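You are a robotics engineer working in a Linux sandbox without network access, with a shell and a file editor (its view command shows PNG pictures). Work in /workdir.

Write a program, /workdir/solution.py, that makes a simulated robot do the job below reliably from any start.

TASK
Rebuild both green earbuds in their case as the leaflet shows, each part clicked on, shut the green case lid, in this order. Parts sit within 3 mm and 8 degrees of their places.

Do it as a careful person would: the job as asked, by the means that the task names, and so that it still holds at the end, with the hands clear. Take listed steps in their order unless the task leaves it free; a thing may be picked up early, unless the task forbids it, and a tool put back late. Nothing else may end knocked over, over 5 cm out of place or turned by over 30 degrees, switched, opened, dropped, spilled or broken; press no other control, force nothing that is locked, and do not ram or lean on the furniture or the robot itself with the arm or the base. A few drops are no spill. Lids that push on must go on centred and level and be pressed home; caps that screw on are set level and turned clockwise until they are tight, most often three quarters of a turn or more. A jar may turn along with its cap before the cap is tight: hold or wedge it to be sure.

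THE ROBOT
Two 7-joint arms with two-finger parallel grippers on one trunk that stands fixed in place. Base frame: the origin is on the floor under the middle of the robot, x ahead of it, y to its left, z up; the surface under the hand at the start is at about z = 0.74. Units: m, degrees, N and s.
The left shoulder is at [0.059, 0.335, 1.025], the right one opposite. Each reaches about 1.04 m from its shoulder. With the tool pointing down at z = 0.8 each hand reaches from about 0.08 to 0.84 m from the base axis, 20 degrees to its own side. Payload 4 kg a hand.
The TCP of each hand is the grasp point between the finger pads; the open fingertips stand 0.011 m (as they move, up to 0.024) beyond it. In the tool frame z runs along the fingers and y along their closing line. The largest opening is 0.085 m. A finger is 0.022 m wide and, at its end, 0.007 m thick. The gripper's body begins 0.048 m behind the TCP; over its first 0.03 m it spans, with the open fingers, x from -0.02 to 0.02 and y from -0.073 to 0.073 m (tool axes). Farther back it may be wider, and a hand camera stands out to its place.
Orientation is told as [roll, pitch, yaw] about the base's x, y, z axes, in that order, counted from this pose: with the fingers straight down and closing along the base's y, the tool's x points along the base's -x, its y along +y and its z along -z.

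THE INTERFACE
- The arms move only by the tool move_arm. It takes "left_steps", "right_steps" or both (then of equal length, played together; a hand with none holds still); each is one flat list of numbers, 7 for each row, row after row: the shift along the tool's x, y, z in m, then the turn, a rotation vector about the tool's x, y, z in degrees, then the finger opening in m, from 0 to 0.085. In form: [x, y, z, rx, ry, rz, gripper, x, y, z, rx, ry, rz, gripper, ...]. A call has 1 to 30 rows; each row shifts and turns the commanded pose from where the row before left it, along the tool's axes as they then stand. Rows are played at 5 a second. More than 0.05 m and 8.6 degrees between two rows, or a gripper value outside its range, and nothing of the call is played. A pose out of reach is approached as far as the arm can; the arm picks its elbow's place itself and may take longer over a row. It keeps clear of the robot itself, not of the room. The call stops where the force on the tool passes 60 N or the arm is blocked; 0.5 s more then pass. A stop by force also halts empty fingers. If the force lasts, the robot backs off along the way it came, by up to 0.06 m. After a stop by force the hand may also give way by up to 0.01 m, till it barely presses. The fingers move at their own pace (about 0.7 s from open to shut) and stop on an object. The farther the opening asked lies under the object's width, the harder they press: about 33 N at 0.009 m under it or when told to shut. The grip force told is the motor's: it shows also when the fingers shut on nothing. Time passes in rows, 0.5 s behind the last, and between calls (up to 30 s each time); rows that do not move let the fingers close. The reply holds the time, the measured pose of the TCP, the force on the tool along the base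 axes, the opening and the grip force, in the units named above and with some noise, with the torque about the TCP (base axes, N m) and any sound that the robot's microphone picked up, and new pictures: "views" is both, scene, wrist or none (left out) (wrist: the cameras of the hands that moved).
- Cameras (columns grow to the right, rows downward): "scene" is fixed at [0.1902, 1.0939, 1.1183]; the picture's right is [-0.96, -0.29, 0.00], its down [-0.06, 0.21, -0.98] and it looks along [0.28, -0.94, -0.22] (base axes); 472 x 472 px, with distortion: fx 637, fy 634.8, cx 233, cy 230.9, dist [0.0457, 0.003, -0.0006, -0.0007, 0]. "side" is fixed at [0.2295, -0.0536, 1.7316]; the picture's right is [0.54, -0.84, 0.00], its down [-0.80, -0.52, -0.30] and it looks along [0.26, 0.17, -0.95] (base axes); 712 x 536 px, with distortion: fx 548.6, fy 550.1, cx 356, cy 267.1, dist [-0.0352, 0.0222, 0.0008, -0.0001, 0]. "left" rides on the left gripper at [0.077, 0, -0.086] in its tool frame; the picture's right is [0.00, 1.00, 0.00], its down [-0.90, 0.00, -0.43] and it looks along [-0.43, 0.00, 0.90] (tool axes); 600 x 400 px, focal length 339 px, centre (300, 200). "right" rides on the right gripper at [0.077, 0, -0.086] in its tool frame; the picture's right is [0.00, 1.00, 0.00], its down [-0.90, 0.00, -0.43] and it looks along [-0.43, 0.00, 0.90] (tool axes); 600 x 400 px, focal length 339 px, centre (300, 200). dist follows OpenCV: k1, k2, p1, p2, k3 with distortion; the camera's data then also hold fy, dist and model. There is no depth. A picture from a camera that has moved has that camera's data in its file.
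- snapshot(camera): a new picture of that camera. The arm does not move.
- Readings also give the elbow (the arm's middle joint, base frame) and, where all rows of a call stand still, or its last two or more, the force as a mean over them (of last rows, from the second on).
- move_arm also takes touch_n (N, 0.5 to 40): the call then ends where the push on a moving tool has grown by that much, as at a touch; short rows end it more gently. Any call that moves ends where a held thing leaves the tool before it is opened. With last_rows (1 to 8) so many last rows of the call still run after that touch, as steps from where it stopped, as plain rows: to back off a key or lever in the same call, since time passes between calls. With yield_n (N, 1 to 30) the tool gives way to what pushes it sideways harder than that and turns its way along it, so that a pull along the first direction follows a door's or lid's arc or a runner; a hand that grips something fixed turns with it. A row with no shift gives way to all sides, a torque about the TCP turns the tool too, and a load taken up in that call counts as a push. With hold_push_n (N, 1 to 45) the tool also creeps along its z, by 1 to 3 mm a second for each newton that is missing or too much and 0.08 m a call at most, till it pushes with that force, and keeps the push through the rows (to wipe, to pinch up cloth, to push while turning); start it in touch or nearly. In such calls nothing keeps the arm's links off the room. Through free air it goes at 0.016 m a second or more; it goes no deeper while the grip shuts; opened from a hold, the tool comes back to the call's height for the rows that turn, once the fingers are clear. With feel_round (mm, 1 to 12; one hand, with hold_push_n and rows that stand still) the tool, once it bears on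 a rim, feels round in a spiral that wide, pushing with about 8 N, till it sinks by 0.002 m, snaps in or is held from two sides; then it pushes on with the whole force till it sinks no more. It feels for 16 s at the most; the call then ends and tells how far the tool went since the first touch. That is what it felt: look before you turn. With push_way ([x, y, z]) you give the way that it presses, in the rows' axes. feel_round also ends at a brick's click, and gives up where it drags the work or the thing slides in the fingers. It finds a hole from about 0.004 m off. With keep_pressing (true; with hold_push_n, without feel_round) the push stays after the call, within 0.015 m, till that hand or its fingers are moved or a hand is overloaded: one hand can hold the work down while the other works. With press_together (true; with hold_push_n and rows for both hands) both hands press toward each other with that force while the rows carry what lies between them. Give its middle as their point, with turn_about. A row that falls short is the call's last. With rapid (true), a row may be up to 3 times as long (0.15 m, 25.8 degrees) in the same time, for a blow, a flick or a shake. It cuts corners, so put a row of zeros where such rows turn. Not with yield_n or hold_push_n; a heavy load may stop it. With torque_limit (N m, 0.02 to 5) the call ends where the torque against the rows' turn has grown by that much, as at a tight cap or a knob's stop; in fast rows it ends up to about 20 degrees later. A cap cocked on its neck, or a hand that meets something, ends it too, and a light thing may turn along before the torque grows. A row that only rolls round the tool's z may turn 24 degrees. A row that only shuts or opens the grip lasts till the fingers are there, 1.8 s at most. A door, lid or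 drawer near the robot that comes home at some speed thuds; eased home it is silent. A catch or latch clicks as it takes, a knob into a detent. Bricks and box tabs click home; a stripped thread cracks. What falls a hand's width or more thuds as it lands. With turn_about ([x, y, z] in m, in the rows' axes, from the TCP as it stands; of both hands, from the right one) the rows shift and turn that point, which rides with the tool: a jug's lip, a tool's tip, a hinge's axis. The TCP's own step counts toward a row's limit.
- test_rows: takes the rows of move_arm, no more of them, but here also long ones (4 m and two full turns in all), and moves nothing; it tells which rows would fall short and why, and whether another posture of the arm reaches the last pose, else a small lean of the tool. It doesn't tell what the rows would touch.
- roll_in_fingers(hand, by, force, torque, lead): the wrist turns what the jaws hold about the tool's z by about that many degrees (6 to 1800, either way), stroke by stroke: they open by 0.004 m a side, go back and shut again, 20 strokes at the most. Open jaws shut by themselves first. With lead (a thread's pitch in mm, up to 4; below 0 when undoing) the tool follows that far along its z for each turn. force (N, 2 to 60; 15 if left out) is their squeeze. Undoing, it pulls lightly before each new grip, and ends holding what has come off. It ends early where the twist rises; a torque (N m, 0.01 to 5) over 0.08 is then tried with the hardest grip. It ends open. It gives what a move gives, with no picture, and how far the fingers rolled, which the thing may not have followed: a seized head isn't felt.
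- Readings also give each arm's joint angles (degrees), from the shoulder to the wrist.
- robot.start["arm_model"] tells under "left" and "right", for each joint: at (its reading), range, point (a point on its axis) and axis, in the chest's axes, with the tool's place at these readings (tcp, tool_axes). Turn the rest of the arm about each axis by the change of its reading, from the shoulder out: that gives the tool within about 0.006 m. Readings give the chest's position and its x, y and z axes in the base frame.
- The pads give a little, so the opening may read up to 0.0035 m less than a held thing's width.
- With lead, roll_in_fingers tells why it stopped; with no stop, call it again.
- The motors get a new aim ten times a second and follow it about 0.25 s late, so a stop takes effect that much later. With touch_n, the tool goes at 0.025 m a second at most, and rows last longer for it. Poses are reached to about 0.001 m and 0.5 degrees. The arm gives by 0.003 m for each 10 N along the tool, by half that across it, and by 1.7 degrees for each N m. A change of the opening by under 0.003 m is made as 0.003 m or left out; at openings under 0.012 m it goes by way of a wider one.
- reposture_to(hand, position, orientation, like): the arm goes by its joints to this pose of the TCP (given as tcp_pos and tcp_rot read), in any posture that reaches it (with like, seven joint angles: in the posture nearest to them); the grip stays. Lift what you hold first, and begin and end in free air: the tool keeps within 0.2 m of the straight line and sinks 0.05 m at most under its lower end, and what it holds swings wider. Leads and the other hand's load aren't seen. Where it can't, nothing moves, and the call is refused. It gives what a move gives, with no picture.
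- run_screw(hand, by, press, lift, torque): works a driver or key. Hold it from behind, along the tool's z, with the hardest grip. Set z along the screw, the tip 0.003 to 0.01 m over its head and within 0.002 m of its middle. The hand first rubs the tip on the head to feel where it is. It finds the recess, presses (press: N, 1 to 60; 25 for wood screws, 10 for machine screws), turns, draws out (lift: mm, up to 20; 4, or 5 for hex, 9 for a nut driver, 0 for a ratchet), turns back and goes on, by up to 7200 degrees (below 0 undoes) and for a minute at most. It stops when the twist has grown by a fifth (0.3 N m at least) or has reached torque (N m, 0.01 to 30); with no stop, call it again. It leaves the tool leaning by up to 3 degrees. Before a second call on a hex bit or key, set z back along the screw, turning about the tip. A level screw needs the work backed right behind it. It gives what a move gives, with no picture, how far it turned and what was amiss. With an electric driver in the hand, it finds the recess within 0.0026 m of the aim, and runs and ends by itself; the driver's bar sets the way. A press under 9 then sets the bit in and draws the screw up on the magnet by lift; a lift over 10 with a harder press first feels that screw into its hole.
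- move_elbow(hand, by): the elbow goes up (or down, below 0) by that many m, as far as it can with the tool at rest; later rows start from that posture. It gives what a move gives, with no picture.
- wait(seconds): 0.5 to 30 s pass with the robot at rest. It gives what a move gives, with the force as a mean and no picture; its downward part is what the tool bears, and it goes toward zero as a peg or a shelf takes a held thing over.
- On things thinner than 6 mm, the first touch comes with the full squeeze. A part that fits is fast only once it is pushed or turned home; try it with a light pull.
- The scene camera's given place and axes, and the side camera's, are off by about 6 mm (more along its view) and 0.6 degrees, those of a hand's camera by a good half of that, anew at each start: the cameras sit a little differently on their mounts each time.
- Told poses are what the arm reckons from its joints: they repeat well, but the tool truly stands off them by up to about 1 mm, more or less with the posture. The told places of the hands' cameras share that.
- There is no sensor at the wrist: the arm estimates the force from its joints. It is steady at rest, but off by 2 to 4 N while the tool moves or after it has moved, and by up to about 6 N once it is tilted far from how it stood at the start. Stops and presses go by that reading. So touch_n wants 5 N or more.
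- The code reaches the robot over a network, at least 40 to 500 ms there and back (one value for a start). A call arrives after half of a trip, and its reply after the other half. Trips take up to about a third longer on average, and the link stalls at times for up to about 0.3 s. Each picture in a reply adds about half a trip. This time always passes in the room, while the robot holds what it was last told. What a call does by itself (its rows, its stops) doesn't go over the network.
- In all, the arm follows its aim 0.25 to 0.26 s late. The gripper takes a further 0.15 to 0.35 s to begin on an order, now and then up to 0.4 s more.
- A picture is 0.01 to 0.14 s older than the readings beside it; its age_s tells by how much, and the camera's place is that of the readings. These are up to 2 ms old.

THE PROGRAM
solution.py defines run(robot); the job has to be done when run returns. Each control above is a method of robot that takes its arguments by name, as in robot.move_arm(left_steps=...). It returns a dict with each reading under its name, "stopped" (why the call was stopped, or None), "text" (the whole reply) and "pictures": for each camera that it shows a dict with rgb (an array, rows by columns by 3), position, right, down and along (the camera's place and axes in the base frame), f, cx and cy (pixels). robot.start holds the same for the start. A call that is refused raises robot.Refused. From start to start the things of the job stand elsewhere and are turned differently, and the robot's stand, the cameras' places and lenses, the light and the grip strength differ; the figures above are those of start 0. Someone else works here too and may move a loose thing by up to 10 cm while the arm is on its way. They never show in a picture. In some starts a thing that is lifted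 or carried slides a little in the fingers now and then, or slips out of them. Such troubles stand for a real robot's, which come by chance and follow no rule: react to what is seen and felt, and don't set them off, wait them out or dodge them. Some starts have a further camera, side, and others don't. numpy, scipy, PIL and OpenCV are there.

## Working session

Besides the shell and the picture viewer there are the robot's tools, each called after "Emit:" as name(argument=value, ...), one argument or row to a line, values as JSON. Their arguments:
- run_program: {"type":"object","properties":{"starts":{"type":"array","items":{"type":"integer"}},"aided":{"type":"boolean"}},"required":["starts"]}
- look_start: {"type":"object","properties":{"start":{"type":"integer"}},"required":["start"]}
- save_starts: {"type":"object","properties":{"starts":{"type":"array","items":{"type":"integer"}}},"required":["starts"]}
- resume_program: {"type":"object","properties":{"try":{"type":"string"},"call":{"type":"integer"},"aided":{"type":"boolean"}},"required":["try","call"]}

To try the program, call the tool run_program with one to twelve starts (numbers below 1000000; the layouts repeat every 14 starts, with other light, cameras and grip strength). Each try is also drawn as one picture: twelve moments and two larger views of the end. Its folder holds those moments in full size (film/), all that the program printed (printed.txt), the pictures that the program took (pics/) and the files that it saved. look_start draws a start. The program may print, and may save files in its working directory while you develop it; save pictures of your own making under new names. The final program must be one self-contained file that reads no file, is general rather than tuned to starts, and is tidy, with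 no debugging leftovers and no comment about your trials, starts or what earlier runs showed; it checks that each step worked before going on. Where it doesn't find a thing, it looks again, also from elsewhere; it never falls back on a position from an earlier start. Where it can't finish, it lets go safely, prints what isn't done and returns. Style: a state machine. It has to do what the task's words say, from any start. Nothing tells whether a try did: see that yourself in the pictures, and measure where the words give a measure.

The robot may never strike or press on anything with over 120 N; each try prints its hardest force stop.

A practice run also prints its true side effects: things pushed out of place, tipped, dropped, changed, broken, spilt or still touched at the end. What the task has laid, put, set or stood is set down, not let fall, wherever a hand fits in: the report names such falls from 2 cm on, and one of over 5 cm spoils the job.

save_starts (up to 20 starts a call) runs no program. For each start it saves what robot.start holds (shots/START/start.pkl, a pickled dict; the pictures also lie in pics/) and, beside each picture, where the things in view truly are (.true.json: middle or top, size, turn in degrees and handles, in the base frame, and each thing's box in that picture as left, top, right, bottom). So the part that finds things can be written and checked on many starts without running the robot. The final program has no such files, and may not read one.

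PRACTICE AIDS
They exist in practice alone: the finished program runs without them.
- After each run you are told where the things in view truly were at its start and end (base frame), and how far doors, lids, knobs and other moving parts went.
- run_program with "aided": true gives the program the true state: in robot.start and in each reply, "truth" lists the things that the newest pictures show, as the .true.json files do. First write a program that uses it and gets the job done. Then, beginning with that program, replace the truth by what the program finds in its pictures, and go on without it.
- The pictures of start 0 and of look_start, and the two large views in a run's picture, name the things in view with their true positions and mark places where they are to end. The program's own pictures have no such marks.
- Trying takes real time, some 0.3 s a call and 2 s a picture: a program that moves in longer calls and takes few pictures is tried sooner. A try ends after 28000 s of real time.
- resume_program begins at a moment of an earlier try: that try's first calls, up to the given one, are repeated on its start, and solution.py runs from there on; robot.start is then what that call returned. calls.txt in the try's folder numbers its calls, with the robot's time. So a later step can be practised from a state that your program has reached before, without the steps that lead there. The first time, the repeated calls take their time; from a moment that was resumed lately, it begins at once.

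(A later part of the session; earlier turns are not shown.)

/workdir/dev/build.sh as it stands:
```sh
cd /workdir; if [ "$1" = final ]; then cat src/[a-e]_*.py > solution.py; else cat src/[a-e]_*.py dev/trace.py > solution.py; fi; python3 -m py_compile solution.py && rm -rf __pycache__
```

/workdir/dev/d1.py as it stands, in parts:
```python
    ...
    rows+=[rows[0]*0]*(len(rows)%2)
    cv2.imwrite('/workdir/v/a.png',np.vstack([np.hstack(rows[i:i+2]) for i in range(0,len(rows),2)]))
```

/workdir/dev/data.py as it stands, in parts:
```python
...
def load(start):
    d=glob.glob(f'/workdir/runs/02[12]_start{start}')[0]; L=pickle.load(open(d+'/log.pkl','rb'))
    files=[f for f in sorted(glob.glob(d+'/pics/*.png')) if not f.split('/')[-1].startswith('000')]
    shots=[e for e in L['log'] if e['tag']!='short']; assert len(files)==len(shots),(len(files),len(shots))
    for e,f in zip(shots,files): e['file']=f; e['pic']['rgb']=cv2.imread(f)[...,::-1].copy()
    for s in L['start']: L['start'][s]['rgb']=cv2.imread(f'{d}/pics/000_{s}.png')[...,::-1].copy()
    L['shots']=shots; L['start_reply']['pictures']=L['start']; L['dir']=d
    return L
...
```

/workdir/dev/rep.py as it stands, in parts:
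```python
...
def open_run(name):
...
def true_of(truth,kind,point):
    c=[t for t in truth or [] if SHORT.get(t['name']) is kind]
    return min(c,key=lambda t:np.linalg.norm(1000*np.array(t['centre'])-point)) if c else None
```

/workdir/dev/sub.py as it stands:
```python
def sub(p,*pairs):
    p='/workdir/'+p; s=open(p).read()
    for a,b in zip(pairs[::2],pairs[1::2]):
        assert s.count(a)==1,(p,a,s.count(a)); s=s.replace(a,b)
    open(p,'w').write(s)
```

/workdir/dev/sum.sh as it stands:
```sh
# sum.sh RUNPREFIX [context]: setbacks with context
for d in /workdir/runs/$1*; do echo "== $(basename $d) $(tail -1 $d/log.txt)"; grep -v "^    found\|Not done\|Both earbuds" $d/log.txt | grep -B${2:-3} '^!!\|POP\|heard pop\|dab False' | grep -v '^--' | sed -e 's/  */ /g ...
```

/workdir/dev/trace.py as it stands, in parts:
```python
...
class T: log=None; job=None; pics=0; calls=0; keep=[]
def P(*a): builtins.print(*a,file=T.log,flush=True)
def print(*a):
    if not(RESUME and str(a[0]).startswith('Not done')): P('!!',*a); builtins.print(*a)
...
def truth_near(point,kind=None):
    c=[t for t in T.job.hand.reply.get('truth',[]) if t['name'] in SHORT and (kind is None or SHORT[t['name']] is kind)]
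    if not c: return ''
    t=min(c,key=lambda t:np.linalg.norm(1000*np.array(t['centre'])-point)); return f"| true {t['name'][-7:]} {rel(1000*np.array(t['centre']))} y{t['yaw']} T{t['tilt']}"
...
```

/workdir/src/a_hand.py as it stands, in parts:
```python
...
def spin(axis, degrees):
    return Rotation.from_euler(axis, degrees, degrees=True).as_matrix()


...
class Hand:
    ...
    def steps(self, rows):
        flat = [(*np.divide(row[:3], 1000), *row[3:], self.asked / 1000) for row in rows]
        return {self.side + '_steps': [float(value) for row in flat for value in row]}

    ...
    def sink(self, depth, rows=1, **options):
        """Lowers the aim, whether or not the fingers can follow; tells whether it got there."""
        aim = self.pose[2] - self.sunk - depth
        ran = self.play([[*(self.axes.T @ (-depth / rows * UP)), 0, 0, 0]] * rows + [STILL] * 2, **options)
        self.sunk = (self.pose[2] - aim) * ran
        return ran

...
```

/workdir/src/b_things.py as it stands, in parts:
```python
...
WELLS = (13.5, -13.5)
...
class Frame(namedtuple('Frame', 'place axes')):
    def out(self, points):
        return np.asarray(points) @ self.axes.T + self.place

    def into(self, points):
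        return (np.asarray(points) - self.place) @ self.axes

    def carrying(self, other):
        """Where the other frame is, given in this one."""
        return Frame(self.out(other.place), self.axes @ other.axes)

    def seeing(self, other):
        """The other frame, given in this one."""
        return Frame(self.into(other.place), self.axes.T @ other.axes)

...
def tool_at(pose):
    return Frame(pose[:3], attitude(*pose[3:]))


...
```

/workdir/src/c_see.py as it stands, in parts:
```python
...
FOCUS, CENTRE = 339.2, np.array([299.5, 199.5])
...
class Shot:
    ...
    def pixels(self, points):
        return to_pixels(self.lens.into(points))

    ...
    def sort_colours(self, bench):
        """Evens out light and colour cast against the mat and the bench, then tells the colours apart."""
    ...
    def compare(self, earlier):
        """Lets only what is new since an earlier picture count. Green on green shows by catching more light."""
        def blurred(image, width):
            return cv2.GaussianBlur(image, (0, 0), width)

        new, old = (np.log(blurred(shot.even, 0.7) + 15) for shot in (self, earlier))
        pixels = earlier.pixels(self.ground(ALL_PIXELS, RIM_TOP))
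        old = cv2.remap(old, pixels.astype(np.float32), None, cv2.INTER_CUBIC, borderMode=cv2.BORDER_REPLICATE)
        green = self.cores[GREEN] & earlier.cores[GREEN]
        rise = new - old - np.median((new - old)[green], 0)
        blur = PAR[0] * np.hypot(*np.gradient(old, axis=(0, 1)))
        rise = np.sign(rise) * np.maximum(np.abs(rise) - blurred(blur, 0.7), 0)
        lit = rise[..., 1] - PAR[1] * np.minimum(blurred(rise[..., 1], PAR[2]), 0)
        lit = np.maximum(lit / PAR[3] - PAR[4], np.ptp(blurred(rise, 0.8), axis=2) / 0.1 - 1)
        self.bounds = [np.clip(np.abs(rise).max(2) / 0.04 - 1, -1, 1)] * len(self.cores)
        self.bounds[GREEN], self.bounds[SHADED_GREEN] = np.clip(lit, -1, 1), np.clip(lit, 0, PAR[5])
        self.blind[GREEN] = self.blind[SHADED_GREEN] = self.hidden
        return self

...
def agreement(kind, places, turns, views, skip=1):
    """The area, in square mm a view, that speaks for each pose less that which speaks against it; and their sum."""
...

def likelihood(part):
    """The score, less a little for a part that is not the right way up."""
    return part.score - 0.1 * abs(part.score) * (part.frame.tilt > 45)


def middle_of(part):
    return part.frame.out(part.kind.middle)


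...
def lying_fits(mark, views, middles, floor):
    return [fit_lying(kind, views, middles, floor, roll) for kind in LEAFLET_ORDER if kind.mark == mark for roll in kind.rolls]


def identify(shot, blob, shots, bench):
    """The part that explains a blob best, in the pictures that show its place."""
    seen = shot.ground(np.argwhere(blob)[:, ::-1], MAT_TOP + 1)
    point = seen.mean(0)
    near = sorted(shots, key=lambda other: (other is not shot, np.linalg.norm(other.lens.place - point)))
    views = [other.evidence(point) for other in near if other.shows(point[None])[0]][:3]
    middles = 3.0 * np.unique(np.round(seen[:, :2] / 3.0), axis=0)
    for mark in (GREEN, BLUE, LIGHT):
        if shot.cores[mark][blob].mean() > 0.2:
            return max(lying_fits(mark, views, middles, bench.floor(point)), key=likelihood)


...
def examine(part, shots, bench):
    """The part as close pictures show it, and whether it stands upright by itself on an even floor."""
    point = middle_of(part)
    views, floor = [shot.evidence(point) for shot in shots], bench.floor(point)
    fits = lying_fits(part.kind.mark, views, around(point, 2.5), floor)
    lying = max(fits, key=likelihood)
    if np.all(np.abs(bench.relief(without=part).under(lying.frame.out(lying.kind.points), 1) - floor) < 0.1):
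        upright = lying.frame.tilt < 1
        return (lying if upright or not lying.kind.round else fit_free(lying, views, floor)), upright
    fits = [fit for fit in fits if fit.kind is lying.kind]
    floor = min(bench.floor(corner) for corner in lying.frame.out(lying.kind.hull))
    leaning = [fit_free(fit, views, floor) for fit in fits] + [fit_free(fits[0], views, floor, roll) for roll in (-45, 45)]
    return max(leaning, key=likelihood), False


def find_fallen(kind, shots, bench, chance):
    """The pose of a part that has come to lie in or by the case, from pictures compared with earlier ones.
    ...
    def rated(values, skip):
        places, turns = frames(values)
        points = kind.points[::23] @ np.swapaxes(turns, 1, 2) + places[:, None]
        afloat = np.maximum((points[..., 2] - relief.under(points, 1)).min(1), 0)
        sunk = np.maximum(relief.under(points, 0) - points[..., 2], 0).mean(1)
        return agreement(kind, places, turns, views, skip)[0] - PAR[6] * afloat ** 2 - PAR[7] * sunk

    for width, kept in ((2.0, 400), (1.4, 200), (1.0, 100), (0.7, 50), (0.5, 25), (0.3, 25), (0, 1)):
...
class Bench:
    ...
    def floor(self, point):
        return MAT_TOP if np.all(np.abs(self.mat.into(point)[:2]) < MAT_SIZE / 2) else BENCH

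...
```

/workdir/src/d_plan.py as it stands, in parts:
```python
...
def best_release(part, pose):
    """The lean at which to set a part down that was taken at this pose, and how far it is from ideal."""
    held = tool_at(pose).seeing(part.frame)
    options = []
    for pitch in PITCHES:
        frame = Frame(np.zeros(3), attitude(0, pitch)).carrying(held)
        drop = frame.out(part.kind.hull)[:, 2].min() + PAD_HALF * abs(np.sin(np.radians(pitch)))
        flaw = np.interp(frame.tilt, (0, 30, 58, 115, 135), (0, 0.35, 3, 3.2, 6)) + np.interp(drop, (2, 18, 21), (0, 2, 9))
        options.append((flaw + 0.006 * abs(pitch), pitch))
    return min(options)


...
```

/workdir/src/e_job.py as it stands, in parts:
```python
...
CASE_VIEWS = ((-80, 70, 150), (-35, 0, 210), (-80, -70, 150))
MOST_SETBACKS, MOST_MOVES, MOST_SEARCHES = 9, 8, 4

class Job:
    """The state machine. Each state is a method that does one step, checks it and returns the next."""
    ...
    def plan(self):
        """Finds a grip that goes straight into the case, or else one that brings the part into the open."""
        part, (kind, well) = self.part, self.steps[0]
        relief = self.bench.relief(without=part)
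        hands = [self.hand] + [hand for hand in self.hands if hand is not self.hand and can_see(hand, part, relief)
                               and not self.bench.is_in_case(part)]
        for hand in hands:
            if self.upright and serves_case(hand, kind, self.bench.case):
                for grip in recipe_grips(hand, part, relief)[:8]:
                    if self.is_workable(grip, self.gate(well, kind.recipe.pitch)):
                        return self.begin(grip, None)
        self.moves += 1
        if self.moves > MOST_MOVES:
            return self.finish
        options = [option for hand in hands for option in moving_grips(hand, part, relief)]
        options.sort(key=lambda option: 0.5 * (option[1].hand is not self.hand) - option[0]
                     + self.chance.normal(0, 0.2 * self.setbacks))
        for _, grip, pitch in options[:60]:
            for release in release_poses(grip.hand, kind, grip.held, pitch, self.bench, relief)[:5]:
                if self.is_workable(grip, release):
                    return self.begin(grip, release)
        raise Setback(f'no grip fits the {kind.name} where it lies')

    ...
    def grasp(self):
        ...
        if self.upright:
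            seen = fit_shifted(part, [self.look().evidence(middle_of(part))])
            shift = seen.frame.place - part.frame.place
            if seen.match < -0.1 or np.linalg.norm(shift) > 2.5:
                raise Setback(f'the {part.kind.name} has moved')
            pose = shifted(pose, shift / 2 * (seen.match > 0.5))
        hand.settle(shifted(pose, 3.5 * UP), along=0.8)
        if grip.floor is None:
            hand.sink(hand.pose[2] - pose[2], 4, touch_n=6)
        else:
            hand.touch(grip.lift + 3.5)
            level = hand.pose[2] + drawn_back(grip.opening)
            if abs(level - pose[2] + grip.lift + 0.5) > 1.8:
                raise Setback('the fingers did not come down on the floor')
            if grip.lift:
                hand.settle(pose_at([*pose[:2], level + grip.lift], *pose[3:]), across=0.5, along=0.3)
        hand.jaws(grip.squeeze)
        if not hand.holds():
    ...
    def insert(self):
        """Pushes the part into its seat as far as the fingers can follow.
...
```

```bash
cd /workdir; python3 - <<'E'
import sys; sys.path.insert(0,'dev')
from sub import sub
sub('src/c_see.py','''        return agreement(kind, places, turns, views, skip)[0] - PAR[6] * afloat ** 2 - PAR[7] * sunk
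''','''        shown = agreement(kind, places, turns, views, skip)[0]
        return shown - PAR[8] * np.abs(shown) * np.minimum(1 - turns[:, 2, 2], 0.5) - PAR[6] * afloat ** 2 - PAR[7] * sunk
''')
E
time timeout 560 python3 dev/d2.py "[(0.6,0.8,5,0.05,0.2,0.0,3,30,0.2),(0.6,0.8,5,0.05,0.5,0.0,3,30,0.2),(0.4,0.5,5,0.05,0.5,0.0,3,30,0.2),(0.6,0.8,5,0.05,0.5,0.5,3,30,0.2),(0.4,0.8,5,0.05,0.8,0.3,3,60,0.2),(0.6,0.8,5,0.03,0.7,0.0,6,15,0.3)]" v
```

```text
(0.6, 0.8, 5, 0.05, 0.2, 0.0, 3, 30, 0.2)
0b:91 1b:104 2 :137(0,-2,t23,y-0) 3d:112 4 :86(0,0,t15,y-3) 5a:57 6 :170 7d:117 8 :47 9d:102 10d:99(5,3,t-90,y0) 11 :71 12 :58(1,-3,t28,y0) 13b:0(88,31,t15,y-61) 14b:95 15b:103 16b:112 17b:82 18b:79 19b:82 20b:81 21b:85 22b:81 23b:84 24b:76 25b:83 
(0.6, 0.8, 5, 0.05, 0.5, 0.0, 3, 30, 0.2)
0b:82 1b:93 2 :128(0,-2,t22,y1) 3d:103 4 :86(0,0,t15,y-1) 5a:57 6 :164 7d:111 8 :47 9d:95 10d:100(5,3,t-90,y0) 11 :71 12 :58(1,-3,t28,y0) 13b:0(87,33,t26,y128) 14b:87 15b:92(2,1,t-2,y-1) 16b:105 17b:73 18b:70 19b:72 20b:72 21b:76 22b:72 23b:75 24b:69 25b:73 
(0.4, 0.5, 5, 0.05, 0.5, 0.0, 3, 30, 0.2)
0b:69 1b:81 2 :130(0,-2,t22,y0) 3d:102 4 :87(0,0,t16,y-2) 5a:57 6 :167 7d:114 8 :48(1,1,t19,y0) 9d:92 10d:99(6,3,t-93,y0) 11 :71 12 :59(1,-3,t34,y0) 13b:0(108,33,t4,y-41) 14b:69(2,1,t-1,y0) 15b:76 16b:94 17b:59 18b:55 19b:59 20b:53 21b:60 22b:56 23b:59 24b:54 25b:56 
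(0.6, 0.8, 5, 0.05, 0.5, 0.5, 3, 30, 0.2)
0b:158 1b:169 2 :132(0,-2,t20,y-1) 3d:118 4 :93 5a:57 6 :171 7d:121 8 :47 9d:115 10d:104(5,4,t-90,y0) 11 :71 12 :58(1,-3,t28,y0) 13b:0(86,29,t35,y125) 14b:147(2,1,t-1,y0) 15b:156 16b:159 17b:124 18b:121 19b:124 20b:122 21b:127 22b:123 23b:126 24b:118 25b:123 
(0.4, 0.8, 5, 0.05, 0.8, 0.3, 3, 60, 0.2)
0b:118 1b:130 2 :126(0,-2,t22,y1) 3d:109 4 :89 5a:50 6 :163 7d:116 8 :48(1,1,t17,y0) 9d:107 10d:102(5,3,t-89,y0) 11 :72 12 :60(1,-2,t23,y0) 13b:-0(161,3,t-5,y130) 14b:115(2,1,t-1,y-0) 15b:123 16b:131 17b:94 18b:90 19b:94 20b:93 21b:96 22b:92 23b:96 24b:90 25b:94 
(0.6, 0.8, 5, 0.03, 0.7, 0.0, 6, 15, 0.3)
0b:83 1b:99 2 :129(0,-2,t23,y3) 3d:108 4 :87 5a:63 6 :170 7d:110 8 :44(1,1,t15,y0) 9d:97 10d:97(5,3,t-90,y0) 11 :68 12 :56(1,-3,t30,y0) 13b:0(107,36,t1,y-39) 14b:89(2,1,t-1,y0) 15b:98 16b:108 17b:78 18b:74 19b:80 20b:77 21b:81 22b:76 23b:80 24b:72 25b:77 
real	3m37.123s
user	6m24.219s
sys	0m27.838s
```

```bash
cd /workdir; python3 - <<'E'
import sys; sys.path.insert(0,'dev')
from sub import sub
sub('src/c_see.py','blur = PAR[0] * np.hypot','blur = 0.6 * np.hypot',
'lit = rise[..., 1] - PAR[1] * np.minimum(blurred(rise[..., 1], PAR[2]), 0)','lit = rise[..., 1] - 0.8 * np.minimum(blurred(rise[..., 1], 5.0), 0)',
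'lit / PAR[3] - PAR[4]','lit / 0.05 - 0.5','np.clip(lit, 0, PAR[5])','np.clip(lit, 0, 0.5)',
'shown - PAR[8] * np.abs(shown) * np.minimum(1 - turns[:, 2, 2], 0.5) - PAR[6] * afloat ** 2 - PAR[7] * sunk',
'shown - 0.2 * np.abs(shown) * np.minimum(1 - turns[:, 2, 2], 0.5) - 3 * afloat ** 2 - 30 * sunk')
E
cat > dev/d3.py <<'E'
from d1 import *
rows=[]
for r in sys.argv[1].split(','):
  keep,fits,u,H=open_run(r)
  for i,(tag,o,truth) in enumerate([f for f in fits if f[0]=='drop']):
    if i not in eval(sys.argv[2]): continue
    kind,b,a,bench=u(o)
    for s in a+b: s.sort_colours(bench)
    row=[]; a=[s.compare(o) for s,o in zip(a,b)]; p=find_fallen(kind,a,bench,np.random.default_rng(0)); t=true_of(truth,kind,middle_of(p))
    print(kind.name,bench.case.into(middle_of(p)),p.frame.yaw,p.frame.tilt,p.score,t and (bench.case.into(1000*np.array(t['centre'])),t['yaw'],t['tilt']))
    for v in (1,0,2)[:len(a)]:
        c=a[v].pixels(bench.case.out([-5,0,13.])); h=int(FOCUS*45/np.linalg.norm(a[v].lens.place-bench.case.place))
        cut=lambda im:cv2.resize(cv2.getRectSubPix(np.clip(im,0,255).astype(np.uint8),(2*h,2*h),tuple(map(float,c))),(200,200),interpolation=cv2.INTER_CUBIC)[...,::-1].copy()
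        e=cut(np.dstack([128+127*a[v].bounds[kind.mark]]*3)); 
        for q in (a[v].pixels(p.frame.out(kind.hull))-c)*100/h+100: cv2.circle(e,tuple(map(int,q)),0,(0,0,255))
        row+=[cut(a[v].even),e]
    rows.append(np.hstack(row+[row[0]*0]*(6-len(row))))
cv2.imwrite('/workdir/v/a.png',np.vstack(rows))
E
python3 dev/d3.py 053_start2 "[2,3]"; sh dev/sum.sh 050_start36 5 40
```

```text
ear tip [-24.12  -4.64  17.3 ] -96.1266150623108 97.59742723018788 71.41788911819458 (array([-24.54,  -4.85,  17.  ]), -47.0, 94)
ear tip [-9.98 13.31 25.11] -110.77985558446144 28.132602611991146 57.92400981333307 (array([-10.62,  13.21,  28.  ]), 30.0, 0)
== 050_start36 end call 1633 cpu 79
 shifted m0.76 s45 [0.73 0.08] pic55
 touch [-45.5 0.6 6.9] y-0 p-18 f1.7 o13.3 g0 
 jaws 4.0 [-46. 1.6 6.9] y-0 p-18 f2.1 o5.9 g10 
bring r stem board c376 t593
 inhand [2.1 2.3] pic56 [-85.1 -38.9 35.9]
!! bring: the stem board has slid in the fingers
insert r speaker c714 t1099
 outline [0.9 0.5] 0.3 1.00 pic93
 touch [-10.4 13.6 13.2] y0 p0 f0.9 o12.3 g19 
 heard snap c728 [-10. 13.9 13.] y0 p-0 f9.9
 press [-10. 13.9 13.] y0 p-0 f9.9 o12.3 g19 snap <snap>
 heard pop c729 [-10. 13.9 13.2] y0 p0 f-0.6
grasp r speaker c747 t1146
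 shifted m0.33 s25 [-0.27 -0.23] pic97
 touch [-196.6 221.4 -0.8] y0 p-0 f2.6 o22.4 g0 
 jaws 7.0 [-196.9 220.8 1.4] y0 p0 f-0.4 o12.3 g18 
bring r speaker c771 t1183
!! bring: stopped in row 3 (right hand): the held thing left the tool; the commanded pose is now the measured one
 grip right [-60.1 127.6 4.] y-150 p0 o20.3 sq9.1 floor 744.0 held [-5.9 -0. 0.1] -> [-65. 0. 4.1] y0 p0
grasp r ear tip c1006 t1541
 touch [-59.9 127.6 3.4] y-150 p0 f3.1 o19.9 g0 
 jaws 9.1 [-59.8 127.6 3.5] y-150 p0 f3.9 o9.5 g3 
set_down r ear tip c1022 t1569
!! set_down: stopped in row 22 (right hand): the held thing left the tool; the commanded pose is now the measured one
set_down l ear tip c1139 t1752
 touch [-66. 0.2 11.1] y-0 p0 f5.7 o4.6 g2 
 jaws 22.2 [-66.6 0.4 10.1] y-0 p0 f1.0 o22.0 g0 
study l ear tip c1148 t1766
 seen ear tip [-58.6 1.3 9.1] y-1 t170 s65 m0.73 False 2 pic149 
!! plan: no grip fits the ear tip where it lies
set_down r ear tip c1243 t1928
 touch [-58.7 0.5 13.2] y-90 p62 f1.8 o10.1 g5 
 jaws 22.3 [-58.7 0.5 13.2] y-90 p62 f-0.5 o22.4 g0 
study r ear tip c1252 t1944
 seen battery [60.8 -59.3 6.] y-4 t0 s-0 m0.00 True 3 pic164 
!! study: the battery is no longer where it was seen
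 touch [-58.5 0.9 9.9] y0 p-35 f5.2 o9.5 g6 
 jaws 22.2 [-58.5 1. 9.9] y0 p-35 f2.5 o22.0 g0 
study l ear tip c1403 t2190
 seen speaker [-54.7 8.5 7.3] y0 t174 s77 m0.87 False 2 pic193 
```

View /workdir/v/a.png

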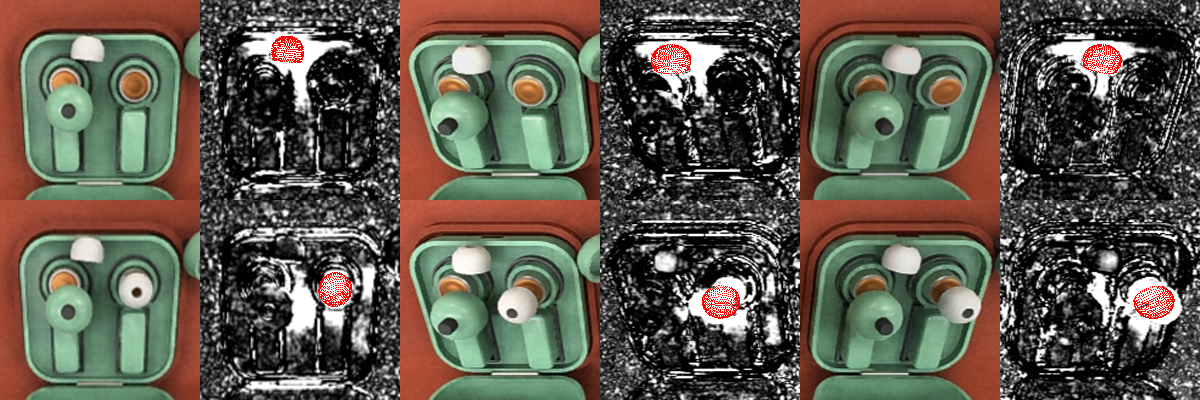

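```bash
cd /workdir; sed -n '/grip right \[-60.1/,$p' runs/050_start36/log.txt | sed -e 's/  */ /g; s/ cpu[0-9]*//; s/\[ /[/g' | cut -c1-170 | head -90; grep -B6 -m1 "grip right \[-60.1" runs/050_start36/log.txt | cut -c1-170
```

```text
 grip right [-60.1 127.6 4. ] y-150 p0 o20.3 sq9.1 floor 744.0 held [-5.9 -0. 0.1] -> [-65. 0. 4.1] y0 p0
grasp r ear tip call 1006 t1541
 touch [-59.9 127.6 3.4] y-150 p0 f3.1 o19.9 g0 
 jaws 9.1 [-59.8 127.6 3.5] y-150 p0 f3.9 o9.5 g3 
set_down r ear tip call 1022 t1569
!! set_down: stopped in row 22 (right hand): the held thing left the tool; the commanded pose is now the measured one
recover r ear tip call 1025 t1576
 jaws 12.4 [-66. -0.3 12.9] y-0 p-0 f-2.1 o12.3 g0 
survey r ear tip call 1028 t1580
 found r tip[44 92]0.9; r tip[-34 -27]0.8
study l ear tip call 1061 t1627
 seen ear tip [43.9 92.1 8.2] y0 t0 s92 m0.97 True 3 pic141 
 grip left [43.9 92.1 4. ] y0 p0 o22.0 sq5.5 floor 744.0 held [0. 0. 0.] -> False
grasp l ear tip call 1072 t1643
 shifted m1.00 s93 [0.04 0.1 ] pic142
 touch [43.7 91.9 3.4] y0 p0 f4.3 o22.4 g0 
 jaws 5.5 [44. 92.2 3.9] y0 p0 f5.5 o7.7 g19 
bring l ear tip call 1088 t1671
 inhand [0.2 0.1] pic143 [-83.7 -0.2 41.9]
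insert l ear tip call 1094 t1678
 outline [1.1 0.2] -0.1 0.98 pic144
 touch [-9.9 12.7 23.7] y-0 p0 f4.9 o11.9 g30 
 press [-10.1 12.8 23.6] y-0 p0 f6.0 o11.9 g29 
 jaws 20.0 [-10. 13.4 23. ] y-0 p0 f1.5 o19.9 g0 
press_home l ear tip call 1105 t1696
 touch [-10. 13.7 31.3] y-0 p0 f4.7 o0.0 g20 
 heard snap call 1114 [-9.7 12.8 30. ] y-0 p0 f8.0
 press [-9.7 12.8 30. ] y-0 p0 f8.0 o0.0 g20 snap <snap>
study l ear tip call 1117 t1716
 seen ear tip [-35.1 -26.4 10.9] y3 t7 s61 m0.71 False 3 pic147 
 grip left [-42.5 -26.5 9.7] y0 p0 o20.2 sq9.1 floor None held [-7.8 -0.2 3. ] -> [-66.3 0.2 7.6] y0 p0
grasp l ear tip call 1130 t1734
 jaws 9.1 [-42.4 -26.3 9.9] y-0 p-0 f1.7 o8.0 g9 
set_down l ear tip call 1139 t1752
 touch [-66. 0.2 11.1] y-0 p0 f5.7 o4.6 g2 
 jaws 22.2 [-66.6 0.4 10.1] y-0 p0 f1.0 o22.0 g0 
study l ear tip call 1148 t1766
 seen ear tip [-58.6 1.3 9.1] y-1 t170 s65 m0.73 False 2 pic149 
!! plan: no grip fits the ear tip where it lies
recover l ear tip call 1157 t1778
survey l ear tip call 1158 t1788
 found r tip[-58 2]0.9
study r ear tip call 1177 t1818
 seen ear tip [-58.1 1.5 8.4] y0 t165 s74 m0.88 False 3 pic158 
 grip right [-52.4 0.3 4. ] y-192 p0 o20.3 sq9.1 floor 744.0 held [-6.9 0. -8.5] -> [-58.8 7.5 13.7] y-90 p62
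grasp r ear tip call 1188 t1833
 touch [-52.4 0.4 3.6] y-192 p0 f2.4 o20.3 g0 
 jaws 9.1 [-52.8 0.5 3.8] y-192 p0 f4.3 o10.1 g6 
set_down r ear tip call 1201 t1858
 touch [-58.4 7.4 12.8] y-90 p62 f3.2 o10.1 g6 
 jaws 22.3 [-58.4 7.5 12.7] y-90 p62 f0.5 o22.0 g0 
study r ear tip call 1210 t1876
 seen ear tip [-57.3 1.9 9.4] y174 t124 s78 m0.90 False 3 pic161 
 grip right [-58. -4.9 10.3] y-96 p-35 o20.3 sq9.1 floor 744.0 held [1.8 0. -3. ] -> [-58.8 0.8 13.7] y-90 p62
grasp r ear tip call 1223 t1895
 touch [-58.4 -4.9 10.3] y-96 p-35 f1.7 o19.9 g0 
 jaws 9.1 [-57.1 -4.8 10.4] y-96 p-35 f0.9 o10.1 g5 
set_down r ear tip call 1243 t1928
 touch [-58.7 0.5 13.2] y-90 p62 f1.8 o10.1 g5 
 jaws 22.3 [-58.7 0.5 13.2] y-90 p62 f-0.5 o22.4 g0 
study r ear tip call 1252 t1944
 seen stick battery [60.8 -59.3 6. ] y-4 t0 s-0 m0.00 True 3 pic164 
!! study: the stick battery is no longer where it was seen
recover r ear tip call 1264 t1964
survey r ear tip call 1265 t1965
 found eaker[-58 -21]0.8
study l ear tip call 1294 t2006
 seen speaker [-58.7 -20.8 7.9] y0 t174 s68 m0.83 False 3 pic176 
study l ear tip call 1304 t2023
 seen speaker [-58.7 -20.7 8. ] y1 t168 s71 m0.84 False 3 pic179 
study l ear tip call 1314 t2041
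 seen speaker [-58.7 -20.8 7.9] y1 t172 s72 m0.86 False 3 pic182 
study l ear tip call 1324 t2059
 seen speaker [-58.7 -20.8 8. ] y1 t169 s69 m0.82 False 3 pic185 
study l ear tip call 1334 t2076
 seen ear tip [-58.8 -20.7 8.4] y0 t174 s67 m0.77 False 3 pic188 
 grip left [-56.6 -24.6 4. ] y120 p0 o20.2 sq9.1 floor 744.0 held [-4.7 0.3 -8.6] -> [-59. -5.7 13.7] y90 p62
grasp l ear tip call 1345 t2094
 touch [-56.1 -24.5 3.6] y120 p0 f4.3 o20.3 g0 
 jaws 9.1 [-55.6 -24.8 3.7] y120 p0 f5.7 o5.9 g5 
set_down l ear tip call 1360 t2118
 touch [-58.5 -5.4 13.6] y90 p62 f4.8 o5.9 g6 
 jaws 22.2 [-58.5 -5.4 13.7] y90 p62 f2.0 o22.0 g0 
study l ear tip call 1369 t2135
 seen ear tip [-65.3 3.9 9.1] y1 t168 s70 m0.80 False 3 pic191 
 grip left [-66.9 4. 8.1] y0 p22 o20.2 sq9.1 floor 744.0 held [1. 0.5 -5.1] -> [-58.9 0.4 10.3] y0 p-35
grasp l ear tip call 1382 t2154
 touch [-66.9 3.7 7.7] y0 p22 f4.1 o20.3 g0 
 jaws 9.1 [-66. 3.3 7.8] y0 p22 f5.2 o9.5 g7 
set_down l ear tip call 1394 t2174
    touch [ -9.9 -13.8  18. ] y-1 p-0 f1.7 o16.4 g8 
      heard snap call 987 [ -9.2 -13.3  16.6] y-1 p-1 f10.7
    press [ -9.2 -13.3  16.6] y-1 p-1 f10.7 o16.4 g8 snap <snap>
    jaws 23.5 [ -9.8 -13.9  16.2] y-0 p-0 f-0.7 o23.4 g0 
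study r ear tip call 992 t1524 cpu31
    seen ear tip [-65.3 124.7   8.2] y-0 t1 s84 m0.92 False 3 pic129 
    grip right [-60.1 127.6   4. ] y-150 p0 o20.3 sq9.1 floor 744.0 held [-5.9 -0.   0.1] -> [-65.    0.    4.1] y0 p0
```

```bash
cd /workdir; sed -n '/call 1394/,$p' runs/050_start36/log.txt | sed -e 's/  */ /g; s/ cpu[0-9]*//; s/\[ /[/g' | grep -v "jaws\|touch" | cut -c1-130 | head -60; cat dev/x_drop.py; ls dev
```

```text
set_down l ear tip call 1394 t2174
study l ear tip call 1403 t2190
 seen speaker [-54.7 8.5 7.3] y0 t174 s77 m0.87 False 2 pic193 
study l ear tip call 1412 t2201
!! study: there is no good view of the speaker
recover r ear tip call 1413 t1994
survey r ear tip call 1414 t2211
 found r tip[-54 8]0.8
study l ear tip call 1443 t2253
 seen ear tip [-54.2 8.2 9.8] y40 t124 s76 m0.85 False 3 pic205 
 grip left [-54.7 8.8 7.7] y130 p12 o20.3 sq9.1 floor None held [-1.7 0. -5. ] -> [-58.5 0.5 8.1] y30 p22
grasp l ear tip call 1468 t2265
set_down l ear tip call 1484 t2297
study l ear tip call 1493 t2314
 seen ear tip [-63.4 -2.4 9. ] y-2 t169 s69 m0.78 False 2 pic207 
!! plan: no grip fits the ear tip where it lies
recover l ear tip call 1582 t2327
survey l ear tip call 1583 t2365
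 found eaker[-62 -2]0.7; eaker[-266 -121]0.2
study r ear tip call 1612 t2406
 seen speaker [-296.3 -168.3 7. ] y140 t67 s51 m0.61 False 2 pic218 
study r ear tip call 1618 t2420
 seen ear tip [-61.8 -1.8 8.8] y0 t169 s73 m0.86 False 3 pic221 
finish r ear tip call 1629 t2437
!! Not done: the ear tip of the right earbud.
!! Not done: shutting the lid.
end call 1633 79
CASE_VIEWS = ((-80, 70, 150), (-35, 0, 210), (-80, -70, 150))
def case_shots(j):
    shots=[]
    for place in CASE_VIEWS:
        pose=lens_over(j.hand,j.bench.case.out(place),j.bench.relief())
        if pose is not None and j.travel(pose,10): shots.append(j.look())
    return shots
def experiment(j):
    rng=np.random.default_rng(SEED); Job.recover=lambda j:None; h=j.hand; case=j.bench.case
    Job.can_see=None; before=case_shots(j)
    for kind in DROPS:
        well=rng.choice(WELLS); j.steps[:0]=[(kind,well)]
        try:
            state=j.choose
            while state!=j.insert: state=state()
        except Setback as e: P('!!',e); j.grip=None; continue
        g=j.hand; s=seating_pose(kind,well,case,j.grip.held.place)
        a=pose_at(case.out([-3,well,40]),case.yaw,kind.recipe.pitch); b=at_least(s,BENCH+30); t=rng.uniform(0,1)
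        p=shifted(a+t*(b-a),[rng.uniform(-10,2),rng.uniform(-7,7),0]); g.go(at_least(p,BENCH+40),p); g.asked=g.opening+5; g.play([STILL]*5); j.grip=None; j.note(None)
        g.go(at_least(g.pose,BENCH+45),j.gate(0)); j.take_over(h); after_=case_shots(j)
        P('R',kind.name,len(after_),truth_near(case.out([0,0,15]),kind))
        T.fits.append(('drop',plain((kind,before,after_,j.bench)),h.reply.get('truth'))); before=after_
Job.experiment=experiment
ba.py
base.py
build.sh
cal.pkl
cal.py
collect.py
crop.py
d1.py
d2.py
d3.py
data.py
e1.py
e2.py
e3.py
e4.py
e5.py
fing.py
fing2.py
fx.pkl
glob_fit.py
gx0.pkl
gx1.pkl
hts.py
lay.py
log.sh
m1.py
mos.py
off.py
prep.py
rep.py
resume.py
sub.py
sum.sh
t1.py
t10.py
t11.py
t12.py
t13.py
t2.py
t20.py
t21.py
t22.py
t3.py
t4.py
t5.py
t6.py
t7.py
t8.py
t9.py
trace.py
x0.npy
x_board.py
x_can.py
x_drop.py
x_feel.py
x_grip.py
x_lid.py
x_peck.py
x_pull.py
x_pull2.py
x_pull3.py
x_settle.py
x_stress.py
x_wig.py
```

```bash
cd /workdir; cat dev/resume.py; head -30 runs/053_start2/log.txt | cut -c1-220; ls runs | tail -22 | tr '\n' ' '; du -sh runs; df -h /workdir | tail -1
```

```text
"""resume.py RUN CALL [state] [extra.py]: builds solution.py that goes on from the state begun at that call"""
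import sys,glob,pickle,base64,os
d='/workdir/runs/'+sys.argv[1]; keep,_=pickle.load(open(d+'/states.pkl','rb'))
c,name,snap=[k for k in keep if k[0]==int(sys.argv[2])][-1]
os.system('sh /workdir/dev/build.sh'); name=sys.argv[3] if len(sys.argv)>3 else name
open('/workdir/solution.py','a').write(f"\nRESUME={base64.b64encode(pickle.dumps((name,snap)))!r}\n"+(open(sys.argv[4]).read() if len(sys.argv)>4 else ''))
print(d.split('/')[-1],c,name)
study r dome call 11 t1065 cpu1
    seen dome [-140.5 -172.7    6.2] y0 t0 s231 m0.99 True 3 pic6 | true ud dome [-141.1 -173.     7. ] y17.0 T0
    grip right [-140.5 -172.7    3.3] y0 p0 o28.0 sq14.0 floor 740.0 held [0.  0.  3.3] -> False
grasp r dome call 23 t1076 cpu2
    shifted m0.99 s229 [ 0.06 -0.14] pic7
    touch [-140.9 -172.7   -0.7] y-0 p-0 f2.8 o28.5 g0 
    jaws 14.0 [-140.5 -172.7    3.3] y0 p0 f2.1 o16.0 g9 
bring r dome call 40 t1097 cpu2
    inhand [-0.5 -0.4] pic8 | true ud dome [-85.1  -0.   41. ] y14.0 T0 [-84.8   0.3  40.7]
R dome 3 | true ud dome [ -3.1 -12.   25. ] y15.0 T4
study r dome call 60 t1119 cpu3
    seen dome [  36.2 -111.7   10.2] y0 t0 s209 m0.97 True 3 pic14 | true ud dome [  35.9 -112.    11. ] y101.0 T0
    grip right [  36.2 -111.7    7.3] y0 p0 o28.0 sq14.0 floor 744.0 held [0.  0.  3.3] -> False
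grasp r dome call 72 t1132 cpu3
    shifted m0.96 s207 [0.06 0.07] pic15
    touch [  36.1 -111.2    3.2] y0 p0 f2.3 o28.1 g0 
    jaws 14.0 [  36.1 -112.     7.5] y-0 p-0 f-0.8 o16.4 g7 
bring r dome call 90 t1154 cpu4
    inhand [0.1 0.3] pic16 | true ud dome [-85.1  -1.   40. ] y102.0 T0 [-85.1  -0.6  39.5]
R dome 3 | true ud dome [ -3.1 -12.   25. ] y15.0 T4
study l ear tip call 113 t1054 cpu4
    seen ear tip [-161.7  125.5    4.2] y-0 t0 s96 m0.99 True 3 pic22 | true ear tip [-162.3  125.4    4. ] y-42.0 T0
    grip left [-161.7  125.5    0. ] y0 p0 o22.0 sq5.5 floor 740.0 held [0. 0. 0.] -> False
grasp l ear tip call 125 t1194 cpu5
    shifted m0.91 s81 [-0.18 -0.1 ] pic23
    touch [-161.7  124.9   -0.4] y0 p0 f5.0 o22.2 g0 
    jaws 5.5 [-161.3  125.6   -0.2] y0 p-0 f5.9 o9.0 g10 
bring l ear tip call 138 t1211 cpu5
    inhand [1.5 2. ] pic24 | true ear tip [-82.3  -0.6  45. ] y-38.0 T18 [-82.   -0.5  42.8]
R ear tip 3 | true ear tip [-24.1  -5.   17. ] y-47.0 T94
041_start2 042_start2 043_start2 044_start2 045_start2 046_start15 046_start2 046_start3 046_start4 047_start15 048_start15 050_start0 050_start15 050_start36 050_start49 050_start5 050_start6 051_start4 052_start15 053_start2 054_start15 054_start2 2.2G	runs
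/dev/vda        252G  4.4G   77G   6% /
```

```bash
cd /workdir; python3 - <<'E'
import sys; sys.path.insert(0,'dev')
from sub import sub
sub('src/c_see.py','''def likelihood(part):
    """The score, less a little for a part that is not the right way up."""
    return part.score - 0.1 * abs(part.score) * (part.frame.tilt > 45)
''','''def likeliest(fits, known=()):
    """The best fit, with a handicap for lying the wrong way up and for being a third of its kind."""
    def likelihood(fit):
        spare = sum(part.kind is fit.kind for part in known) >= len(WELLS)
        return fit.score - abs(fit.score) * (0.1 * (fit.frame.tilt > 45) + 0.3 * spare)

    return max(fits, key=likelihood)
''',
"return max(lying_fits(mark, views, middles, bench.floor(point)), key=likelihood)","return likeliest(lying_fits(mark, views, middles, bench.floor(point)), bench.built)",
"lying = max(fits, key=likelihood)","lying = likeliest(fits, [other for other in bench.loose + bench.built if other is not part])",
"return max(leaning, key=likelihood), False","return likeliest(leaning), False")
sub('src/d_plan.py','''    held = tool_at(pose).seeing(part.frame)
    options = []
''','''    held, options = tool_at(pose).seeing(part.frame), []
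    toppling = np.degrees(np.arctan2(*part.kind.size[1:]))
    tilts = (0, toppling - 25, toppling - 8, toppling + 5, 95, 172 - toppling, 185 - toppling, 180)
''','''        flaw = np.interp(frame.tilt, (0, 30, 58, 115, 135), (0, 0.35, 3, 3.2, 6)) + np.interp(drop, (2, 18, 21), (0, 2, 9))
''','''        flaw = np.interp(frame.tilt, tilts, (0, 0.3, 1.2, 3, 3.1, 3.6, 6, 7)) + np.interp(drop, (1, 9, 18, 21), (0, 1.8, 2.8, 9))
''')
sub('src/e_job.py','''            hand.sink(hand.pose[2] - pose[2], 4, touch_n=6)
''','''            hand.sink(hand.pose[2] - pose[2] + 1, 5, touch_n=6)
''',"MOST_SETBACKS, MOST_MOVES, MOST_SEARCHES = 9, 8, 4","MOST_SETBACKS, MOST_MOVES, MOST_SEARCHES = 16, 20, 4",
"self.chance.normal(0, 0.2 * self.setbacks))","self.chance.normal(0, min(0.06 * self.moves, 0.4)))",
"(-35, 0, 210)","(-50, 0, 210)")
E
cat > dev/x_flip.py <<'E'
_best=best_release; T.down=False
def best_release(part,pose):
    if T.down:
        m=part.kind.middle; f=part.frame; part=part._replace(frame=Frame(f.out([0,0,part.kind.size[2]]),f.axes@spin('x',180)))
    return _best(part,pose)
def experiment(j):
    for kind,goal in FLIPS:
        j.steps[:0]=[(kind,WELLS[0])]; state=j.choose; T.down=True; n=0; j.setbacks=j.moves=0
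        while n<12:
            try:
                if state==j.plan:
                    tr=truth_near(middle_of(j.part),kind); tilt=j.part.frame.tilt
                    if T.down and (tilt>goal or n>3): T.down=False; n=0
                    if not T.down and j.upright: P('R up',n,tr[-9:]); break
                    if T.down: j.upright=False
                if state==j.grasp:
                    g=j.planned; f=tool_at(j.release).carrying(g.held); n+=1
                    P('R','dn' if T.down else 'UP',kind.name[-5:],f't{j.part.frame.tilt:.0f}',tr.split()[-1:],f'p{g.pose[4]:.0f}>{j.release[4]:.0f} plan{f.tilt:.0f} drop{f.out(kind.hull)[:,2].min()-j.bench.floor(f.place):.1f}')
                state=state()
                if state in(j.finish,None): P('R gave up'); break
            except Setback as e: P('R !!',e); j.setbacks+=1; n+=0.5; state=j.recover
        j.steps.pop(0)
Job.experiment=experiment
E
grep -n "^study\|^survey" runs/046_start2/log.txt | head -3; (cat dev/x_flip.py; echo "FLIPS=[(EAR_TIP,150),(EAR_TIP,80),(SPEAKER,150),(EAR_TIP,150),(DOME,100),(BATTERY,150),(EAR_TIP,80)]") > /tmp/x.py; python3 - <<'E'
import pickle
k,_=pickle.load(open('/workdir/runs/046_start2/states.pkl','rb')); print([(c,n) for c,n,_ in k[:8]])
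E
```

```text
6:survey r earbud body call 39 t52 cpu1
8:study l earbud body call 68 t85 cpu6
26:study l earbud body call 139 t184 cpu7
[(0, 'wake'), (0, 'find_mat'), (5, 'calibrate'), (39, 'survey'), (68, 'choose'), (68, 'study'), (78, 'plan'), (79, 'grasp')]
```

```bash
cd /workdir; python3 dev/resume.py 046_start2 68 experiment /tmp/x.py
```

```text
046_start2 68 experiment
```

Emit:
resume_program(
  try="046_start2",
  call=68,
  aided=true,
)

```text
start 2: the program did not end by itself; ended at 56244 s after 55314 calls; force stops 0; side effects: none; picture: runs/055_start2/film.png
truly, at the start (base frame, m): earbud body middle [0.639, 0.098, 0.745], turned -34.0 degrees; earbud body middle [0.65, 0.257, 0.742], turned 164.0 degrees; stick battery middle [0.531, 0.089, 0.746], turned -69.0 degrees; stem board middle [0.516, 0.186, 0.745], turned -78.0 degrees; stem lid middle [0.599, 0.182, 0.747], turned -104.0 degrees; earbud speaker middle [0.412, 0.099, 0.743], turned 166.0 degrees; earbud dome middle [0.594, -0.082, 0.751], turned 101.0 degrees; soft ear tip middle [0.397, 0.156, 0.744], turned -42.0 degrees; stick battery middle [0.477, -0.054, 0.746], turned -82.0 degrees; stem board middle [0.531, -0.029, 0.746], turned -108.0 degrees; stem lid middle [0.546, -0.127, 0.747], turned -85.0 degrees; earbud speaker middle [0.591, -0.232, 0.743], turned -107.0 degrees; earbud dome middle [0.417, -0.143, 0.747], turned 17.0 degrees; soft ear tip middle [0.495, 0.114, 0.748], turned -8.0 degrees; green case lid middle [0.611, 0.03, 0.777], turned to 106.0 degrees (shut 0.0, open 106.0); green earbud case middle [0.558, 0.03, 0.748], turned -90.0 degrees
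truly, at the end (base frame, m): earbud body middle [0.639, 0.098, 0.745], turned -34.0 degrees; earbud body middle [0.65, 0.257, 0.742], turned 164.0 degrees; stick battery middle [0.531, 0.089, 0.746], turned -69.0 degrees; stem board middle [0.516, 0.186, 0.745], turned -78.0 degrees; stem lid middle [0.599, 0.182, 0.747], turned -104.0 degrees; earbud speaker middle [0.412, 0.099, 0.743], turned 166.0 degrees; earbud dome middle [0.594, -0.082, 0.751], turned 101.0 degrees; soft ear tip middle [0.482, 0.038, 0.75], turned -54.0 degrees; stick battery middle [0.477, -0.054, 0.746], turned -82.0 degrees; stem board middle [0.531, -0.029, 0.746], turned -108.0 degrees; stem lid middle [0.546, -0.127, 0.747], turned -85.0 degrees; earbud speaker middle [0.502, -0.001, 0.747], turned 10.0 degrees; earbud dome middle [0.417, -0.143, 0.747], turned 17.0 degrees; soft ear tip middle [0.501, 0.146, 0.748], turned 73.0 degrees; green case lid middle [0.611, 0.03, 0.777], turned to 106.0 degrees (shut 0.0, open 106.0); green earbud case middle [0.558, 0.03, 0.748], turned -90.0 degrees
truly, parts that move: green case lid turns from 0 (shut) to 106 (open) degrees: 106 at the start, 106 to 106 on the way, 106 at the end
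```

```bash
cd /workdir; d=$(ls -d runs/* | tail -1); echo $d; grep "^R\|Trace\|Error" $d/log.txt | cut -c1-120
```

```text
runs/055_start2
R dn r tip t0 ['T0'] p62>-12 plan74 drop0.3
R UP r tip t171 ['T180'] p-12>62 plan102 drop0.0
R UP r tip t124 ['T121'] p-12>62 plan50 drop-0.0
R up 2 y143.0 T0
R dn r tip t0 ['T0'] p62>-12 plan74 drop0.2
R UP r tip t170 ['T180'] p-12>62 plan97 drop0.4
R UP r tip t167 ['T180'] p-12>62 plan93 drop0.0
R UP r tip t165 ['T180'] p-12>62 plan91 drop0.0
R UP r tip t165 ['T180'] p-12>62 plan91 drop0.0
R !! the part slipped from the fingers
R UP r tip t165 ['T180'] p-12>62 plan91 drop0.0
R UP r tip t169 ['T180'] p-12>62 plan98 drop0.0
R UP r tip t157 ['T180'] p12>-35 plan110 drop0.0
R UP r tip t125 ['T122'] p-12>62 plan51 drop0.4
R up 8.5 y116.0 T0
R dn eaker t0 ['T0'] p62>-12 plan74 drop0.0
R dn eaker t104 ['T90'] p62>0 plan166 drop-0.0
R dn eaker t0 ['T0'] p62>-12 plan74 drop-0.0
R dn eaker t93 ['T90'] p-35>12 plan140 drop0.5
R up 0  y10.0 T0
R dn r tip t0 ['T0'] p62>-12 plan74 drop0.2
R dn r tip t0 ['T125'] p62>-12 plan74 drop0.2
R !! the fingers missed the ear tip
R dn r tip t0 ['T0'] p62>-12 plan74 drop0.2
R UP r tip t120 ['T123'] p-12>62 plan46 drop0.0
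R !! the part slipped from the fingers
R !! the speaker is no longer where it was seen
```

```bash
cd /workdir; d=runs/055_start2; grep -n "R !! the speaker is no" $d/log.txt; n=$(grep -n "R UP r tip t120" $d/log.txt | head -1 | cut -d: -f1); sed -n "$((n-14)),$((n+36))p" $d/log.txt | sed -e 's/  */ /g; s/ cpu[0-9]*//; s/\[ /[/g' | cut -c1-150; tail -4 $d/log.txt | cut -c1-150; du -sh $d; ls $d/pics | wc -l; ls $d
```

```text
231:R !! the speaker is no longer where it was seen
 found dome[-142 -173]1.0; eaker[-147 69]1.0; dome[36 -112]1.0; r tip[-71 54]0.9; m lid[-12 -158]0.9; m lid[40 153]0.9; body[92 227]0.9; ttery[-29 58]
study l ear tip call 813 t1170
 seen ear tip [-70.3 54.6 8.2] y-0 t0 s95 m0.99 True 3 pic90 | true ear tip [-70.3 54.4 8. ] y116.0 T0
 grip left [-73.3 49.5 13.7] y60 p62 o20.3 sq9.1 floor 744.0 held [-11.4 -0. -0.7] -> [-68.1 49.4 6.3] y0 p-12
R dn r tip t0 ['T0'] p62>-12 plan74 drop0.2
grasp l ear tip call 830 t1185
 touch [-73. 49.8 13.9] y60 p62 f5.5 o20.3 g0 
 jaws 9.1 [-73. 50.3 14.2] y60 p62 f6.0 o10.5 g4 
set_down l ear tip call 846 t1209
 touch [-67.7 48.7 6.6] y-0 p-12 f3.0 o10.5 g4 
 jaws 22.3 [-67.7 48.8 6.6] y-0 p-12 f2.3 o21.8 g0 
study l ear tip call 855 t1224
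 seen ear tip [-73.9 53. 9.9] y47 t120 s77 m0.83 False 3 pic93 | true ear tip [-74.3 52.4 9. ] y170.0 T123
 grip left [-70.1 49.5 6.3] y137 p-12 o20.3 sq9.1 floor 744.0 held [-9.9 0. -3.8] -> [-63.6 45.1 14.6] y60 p62
R UP r tip t120 ['T123'] p-12>62 plan46 drop0.0
grasp l ear tip call 869 t1236
 touch [-70. 49.6 6.5] y137 p-12 f5.0 o20.3 g0 
 jaws 9.1 [-69.1 50.3 6.2] y137 p-12 f5.2 o10.5 g5 
set_down l ear tip call 883 t1257
R !! the part slipped from the fingers
recover l ear tip call 887 t1266
put_aside l ear tip call 887 t1266
set_down l ear tip call 888 t1268
 touch [-66. 49.6 6.2] y0 p-12 f4.7 o10.1 g4 
 jaws 22.3 [-66.2 49.8 6.3] y0 p-12 f2.0 o22.6 g0 
inspect l ear tip call 896 t1282
 fallen ear tip [37.6 22.2 18.4] y10 t176 s0 m1.00 pic96 | true ear tip [-66.1 51. 8. ] y73.0 T180
survey r ear tip call 910 t1300
 found dome[-142 -173]1.0; eaker[-147 69]1.0; body[92 227]0.9; dome[36 -112]0.9; m lid[40 153]0.9; m lid[-12 -158]0.9; body[81 68]0.9; ttery[-28 58]0.
study l ear tip call 943 t1339
 seen speaker [-67.9 51.4 8.7] y-3 t164 s19 m0.25 False 3 pic108 | true battery [-28.3 58.4 6. ] y-69.0 T0
R !! the speaker is no longer where it was seen
recover l ear tip call 954 t1354
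inspect l ear tip call 955 t1355
 fallen ear tip [38.7 -20.7 20.2] y115 t16 s0 m1.00 pic111 | true ear tip [-76.1 8. 10. ] y-54.0 T90
survey r ear tip call 968 t1373
 found eaker[-147 69]1.0; dome[-142 -173]1.0; dome[36 -112]1.0; body[92 227]0.9; m lid[40 153]0.9; m lid[-12 -158]0.9; ttery[-28 59]0.9; body[82 68]0.
study l ear tip call 999 t1409
 seen speaker [-146.5 69.3 3.2] y0 t0 s73 m0.98 True 3 pic123 | true speaker [-147.3 68.4 3. ] y166.0 T0
study l ear tip call 1010 t1424
 seen speaker [-146.5 69.1 3.2] y0 t0 s76 m0.99 True 3 pic126 | true speaker [-147.3 68.4 3. ] y166.0 T0
study l ear tip call 1022 t1436
 seen speaker [-146.6 69.2 3.2] y0 t0 s76 m0.99 True 3 pic129 | true speaker [-147.3 68.4 3. ] y166.0 T0
study l ear tip call 1034 t1448
 seen speaker [-146.6 69.1 3.2] y0 t0 s75 m0.99 True 3 pic132 | true speaker [-147.3 68.4 3. ] y166.0 T0
study l ear tip call 1046 t1460
 seen speaker [-146.6 69.1 3.2] y-0 t0 s76 m1.00 True 3 pic135 | true speaker [-147.3 68.4 3. ] y166.0 T0
study l ear tip call 1058 t1472
 seen speaker [-146.6 69.2 3.2] y-0 t0 s75 m0.99 True 3 pic138 | true speaker [-147.3 68.4 3. ] y166.0 T0
study l ear tip call 1070 t1484
 seen speaker [-146.5 69.1 3.2] y0 t0 s75 m0.99 True 3 pic141 | true speaker [-147.3 68.4 3. ] y166.0 T0
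    seen speaker [-146.8   69.1    3.2] y-0 t0 s74 m0.98 True 3 pic13695 | true speaker [-147.3   68.4    3. ] y166.0 T0
study l ear tip call 55298 t56228 cpu4161
    seen speaker [-146.6   69.2    3.2] y0 t0 s76 m0.99 True 3 pic13698 | true speaker [-147.3   68.4    3. ] y166.0 T0
study l ear tip call 55310 t56240 cpu4162
4.8G	runs/055_start2
27400
calls.txt
film
film.png
log.txt
pics
printed.txt
solution.py
```

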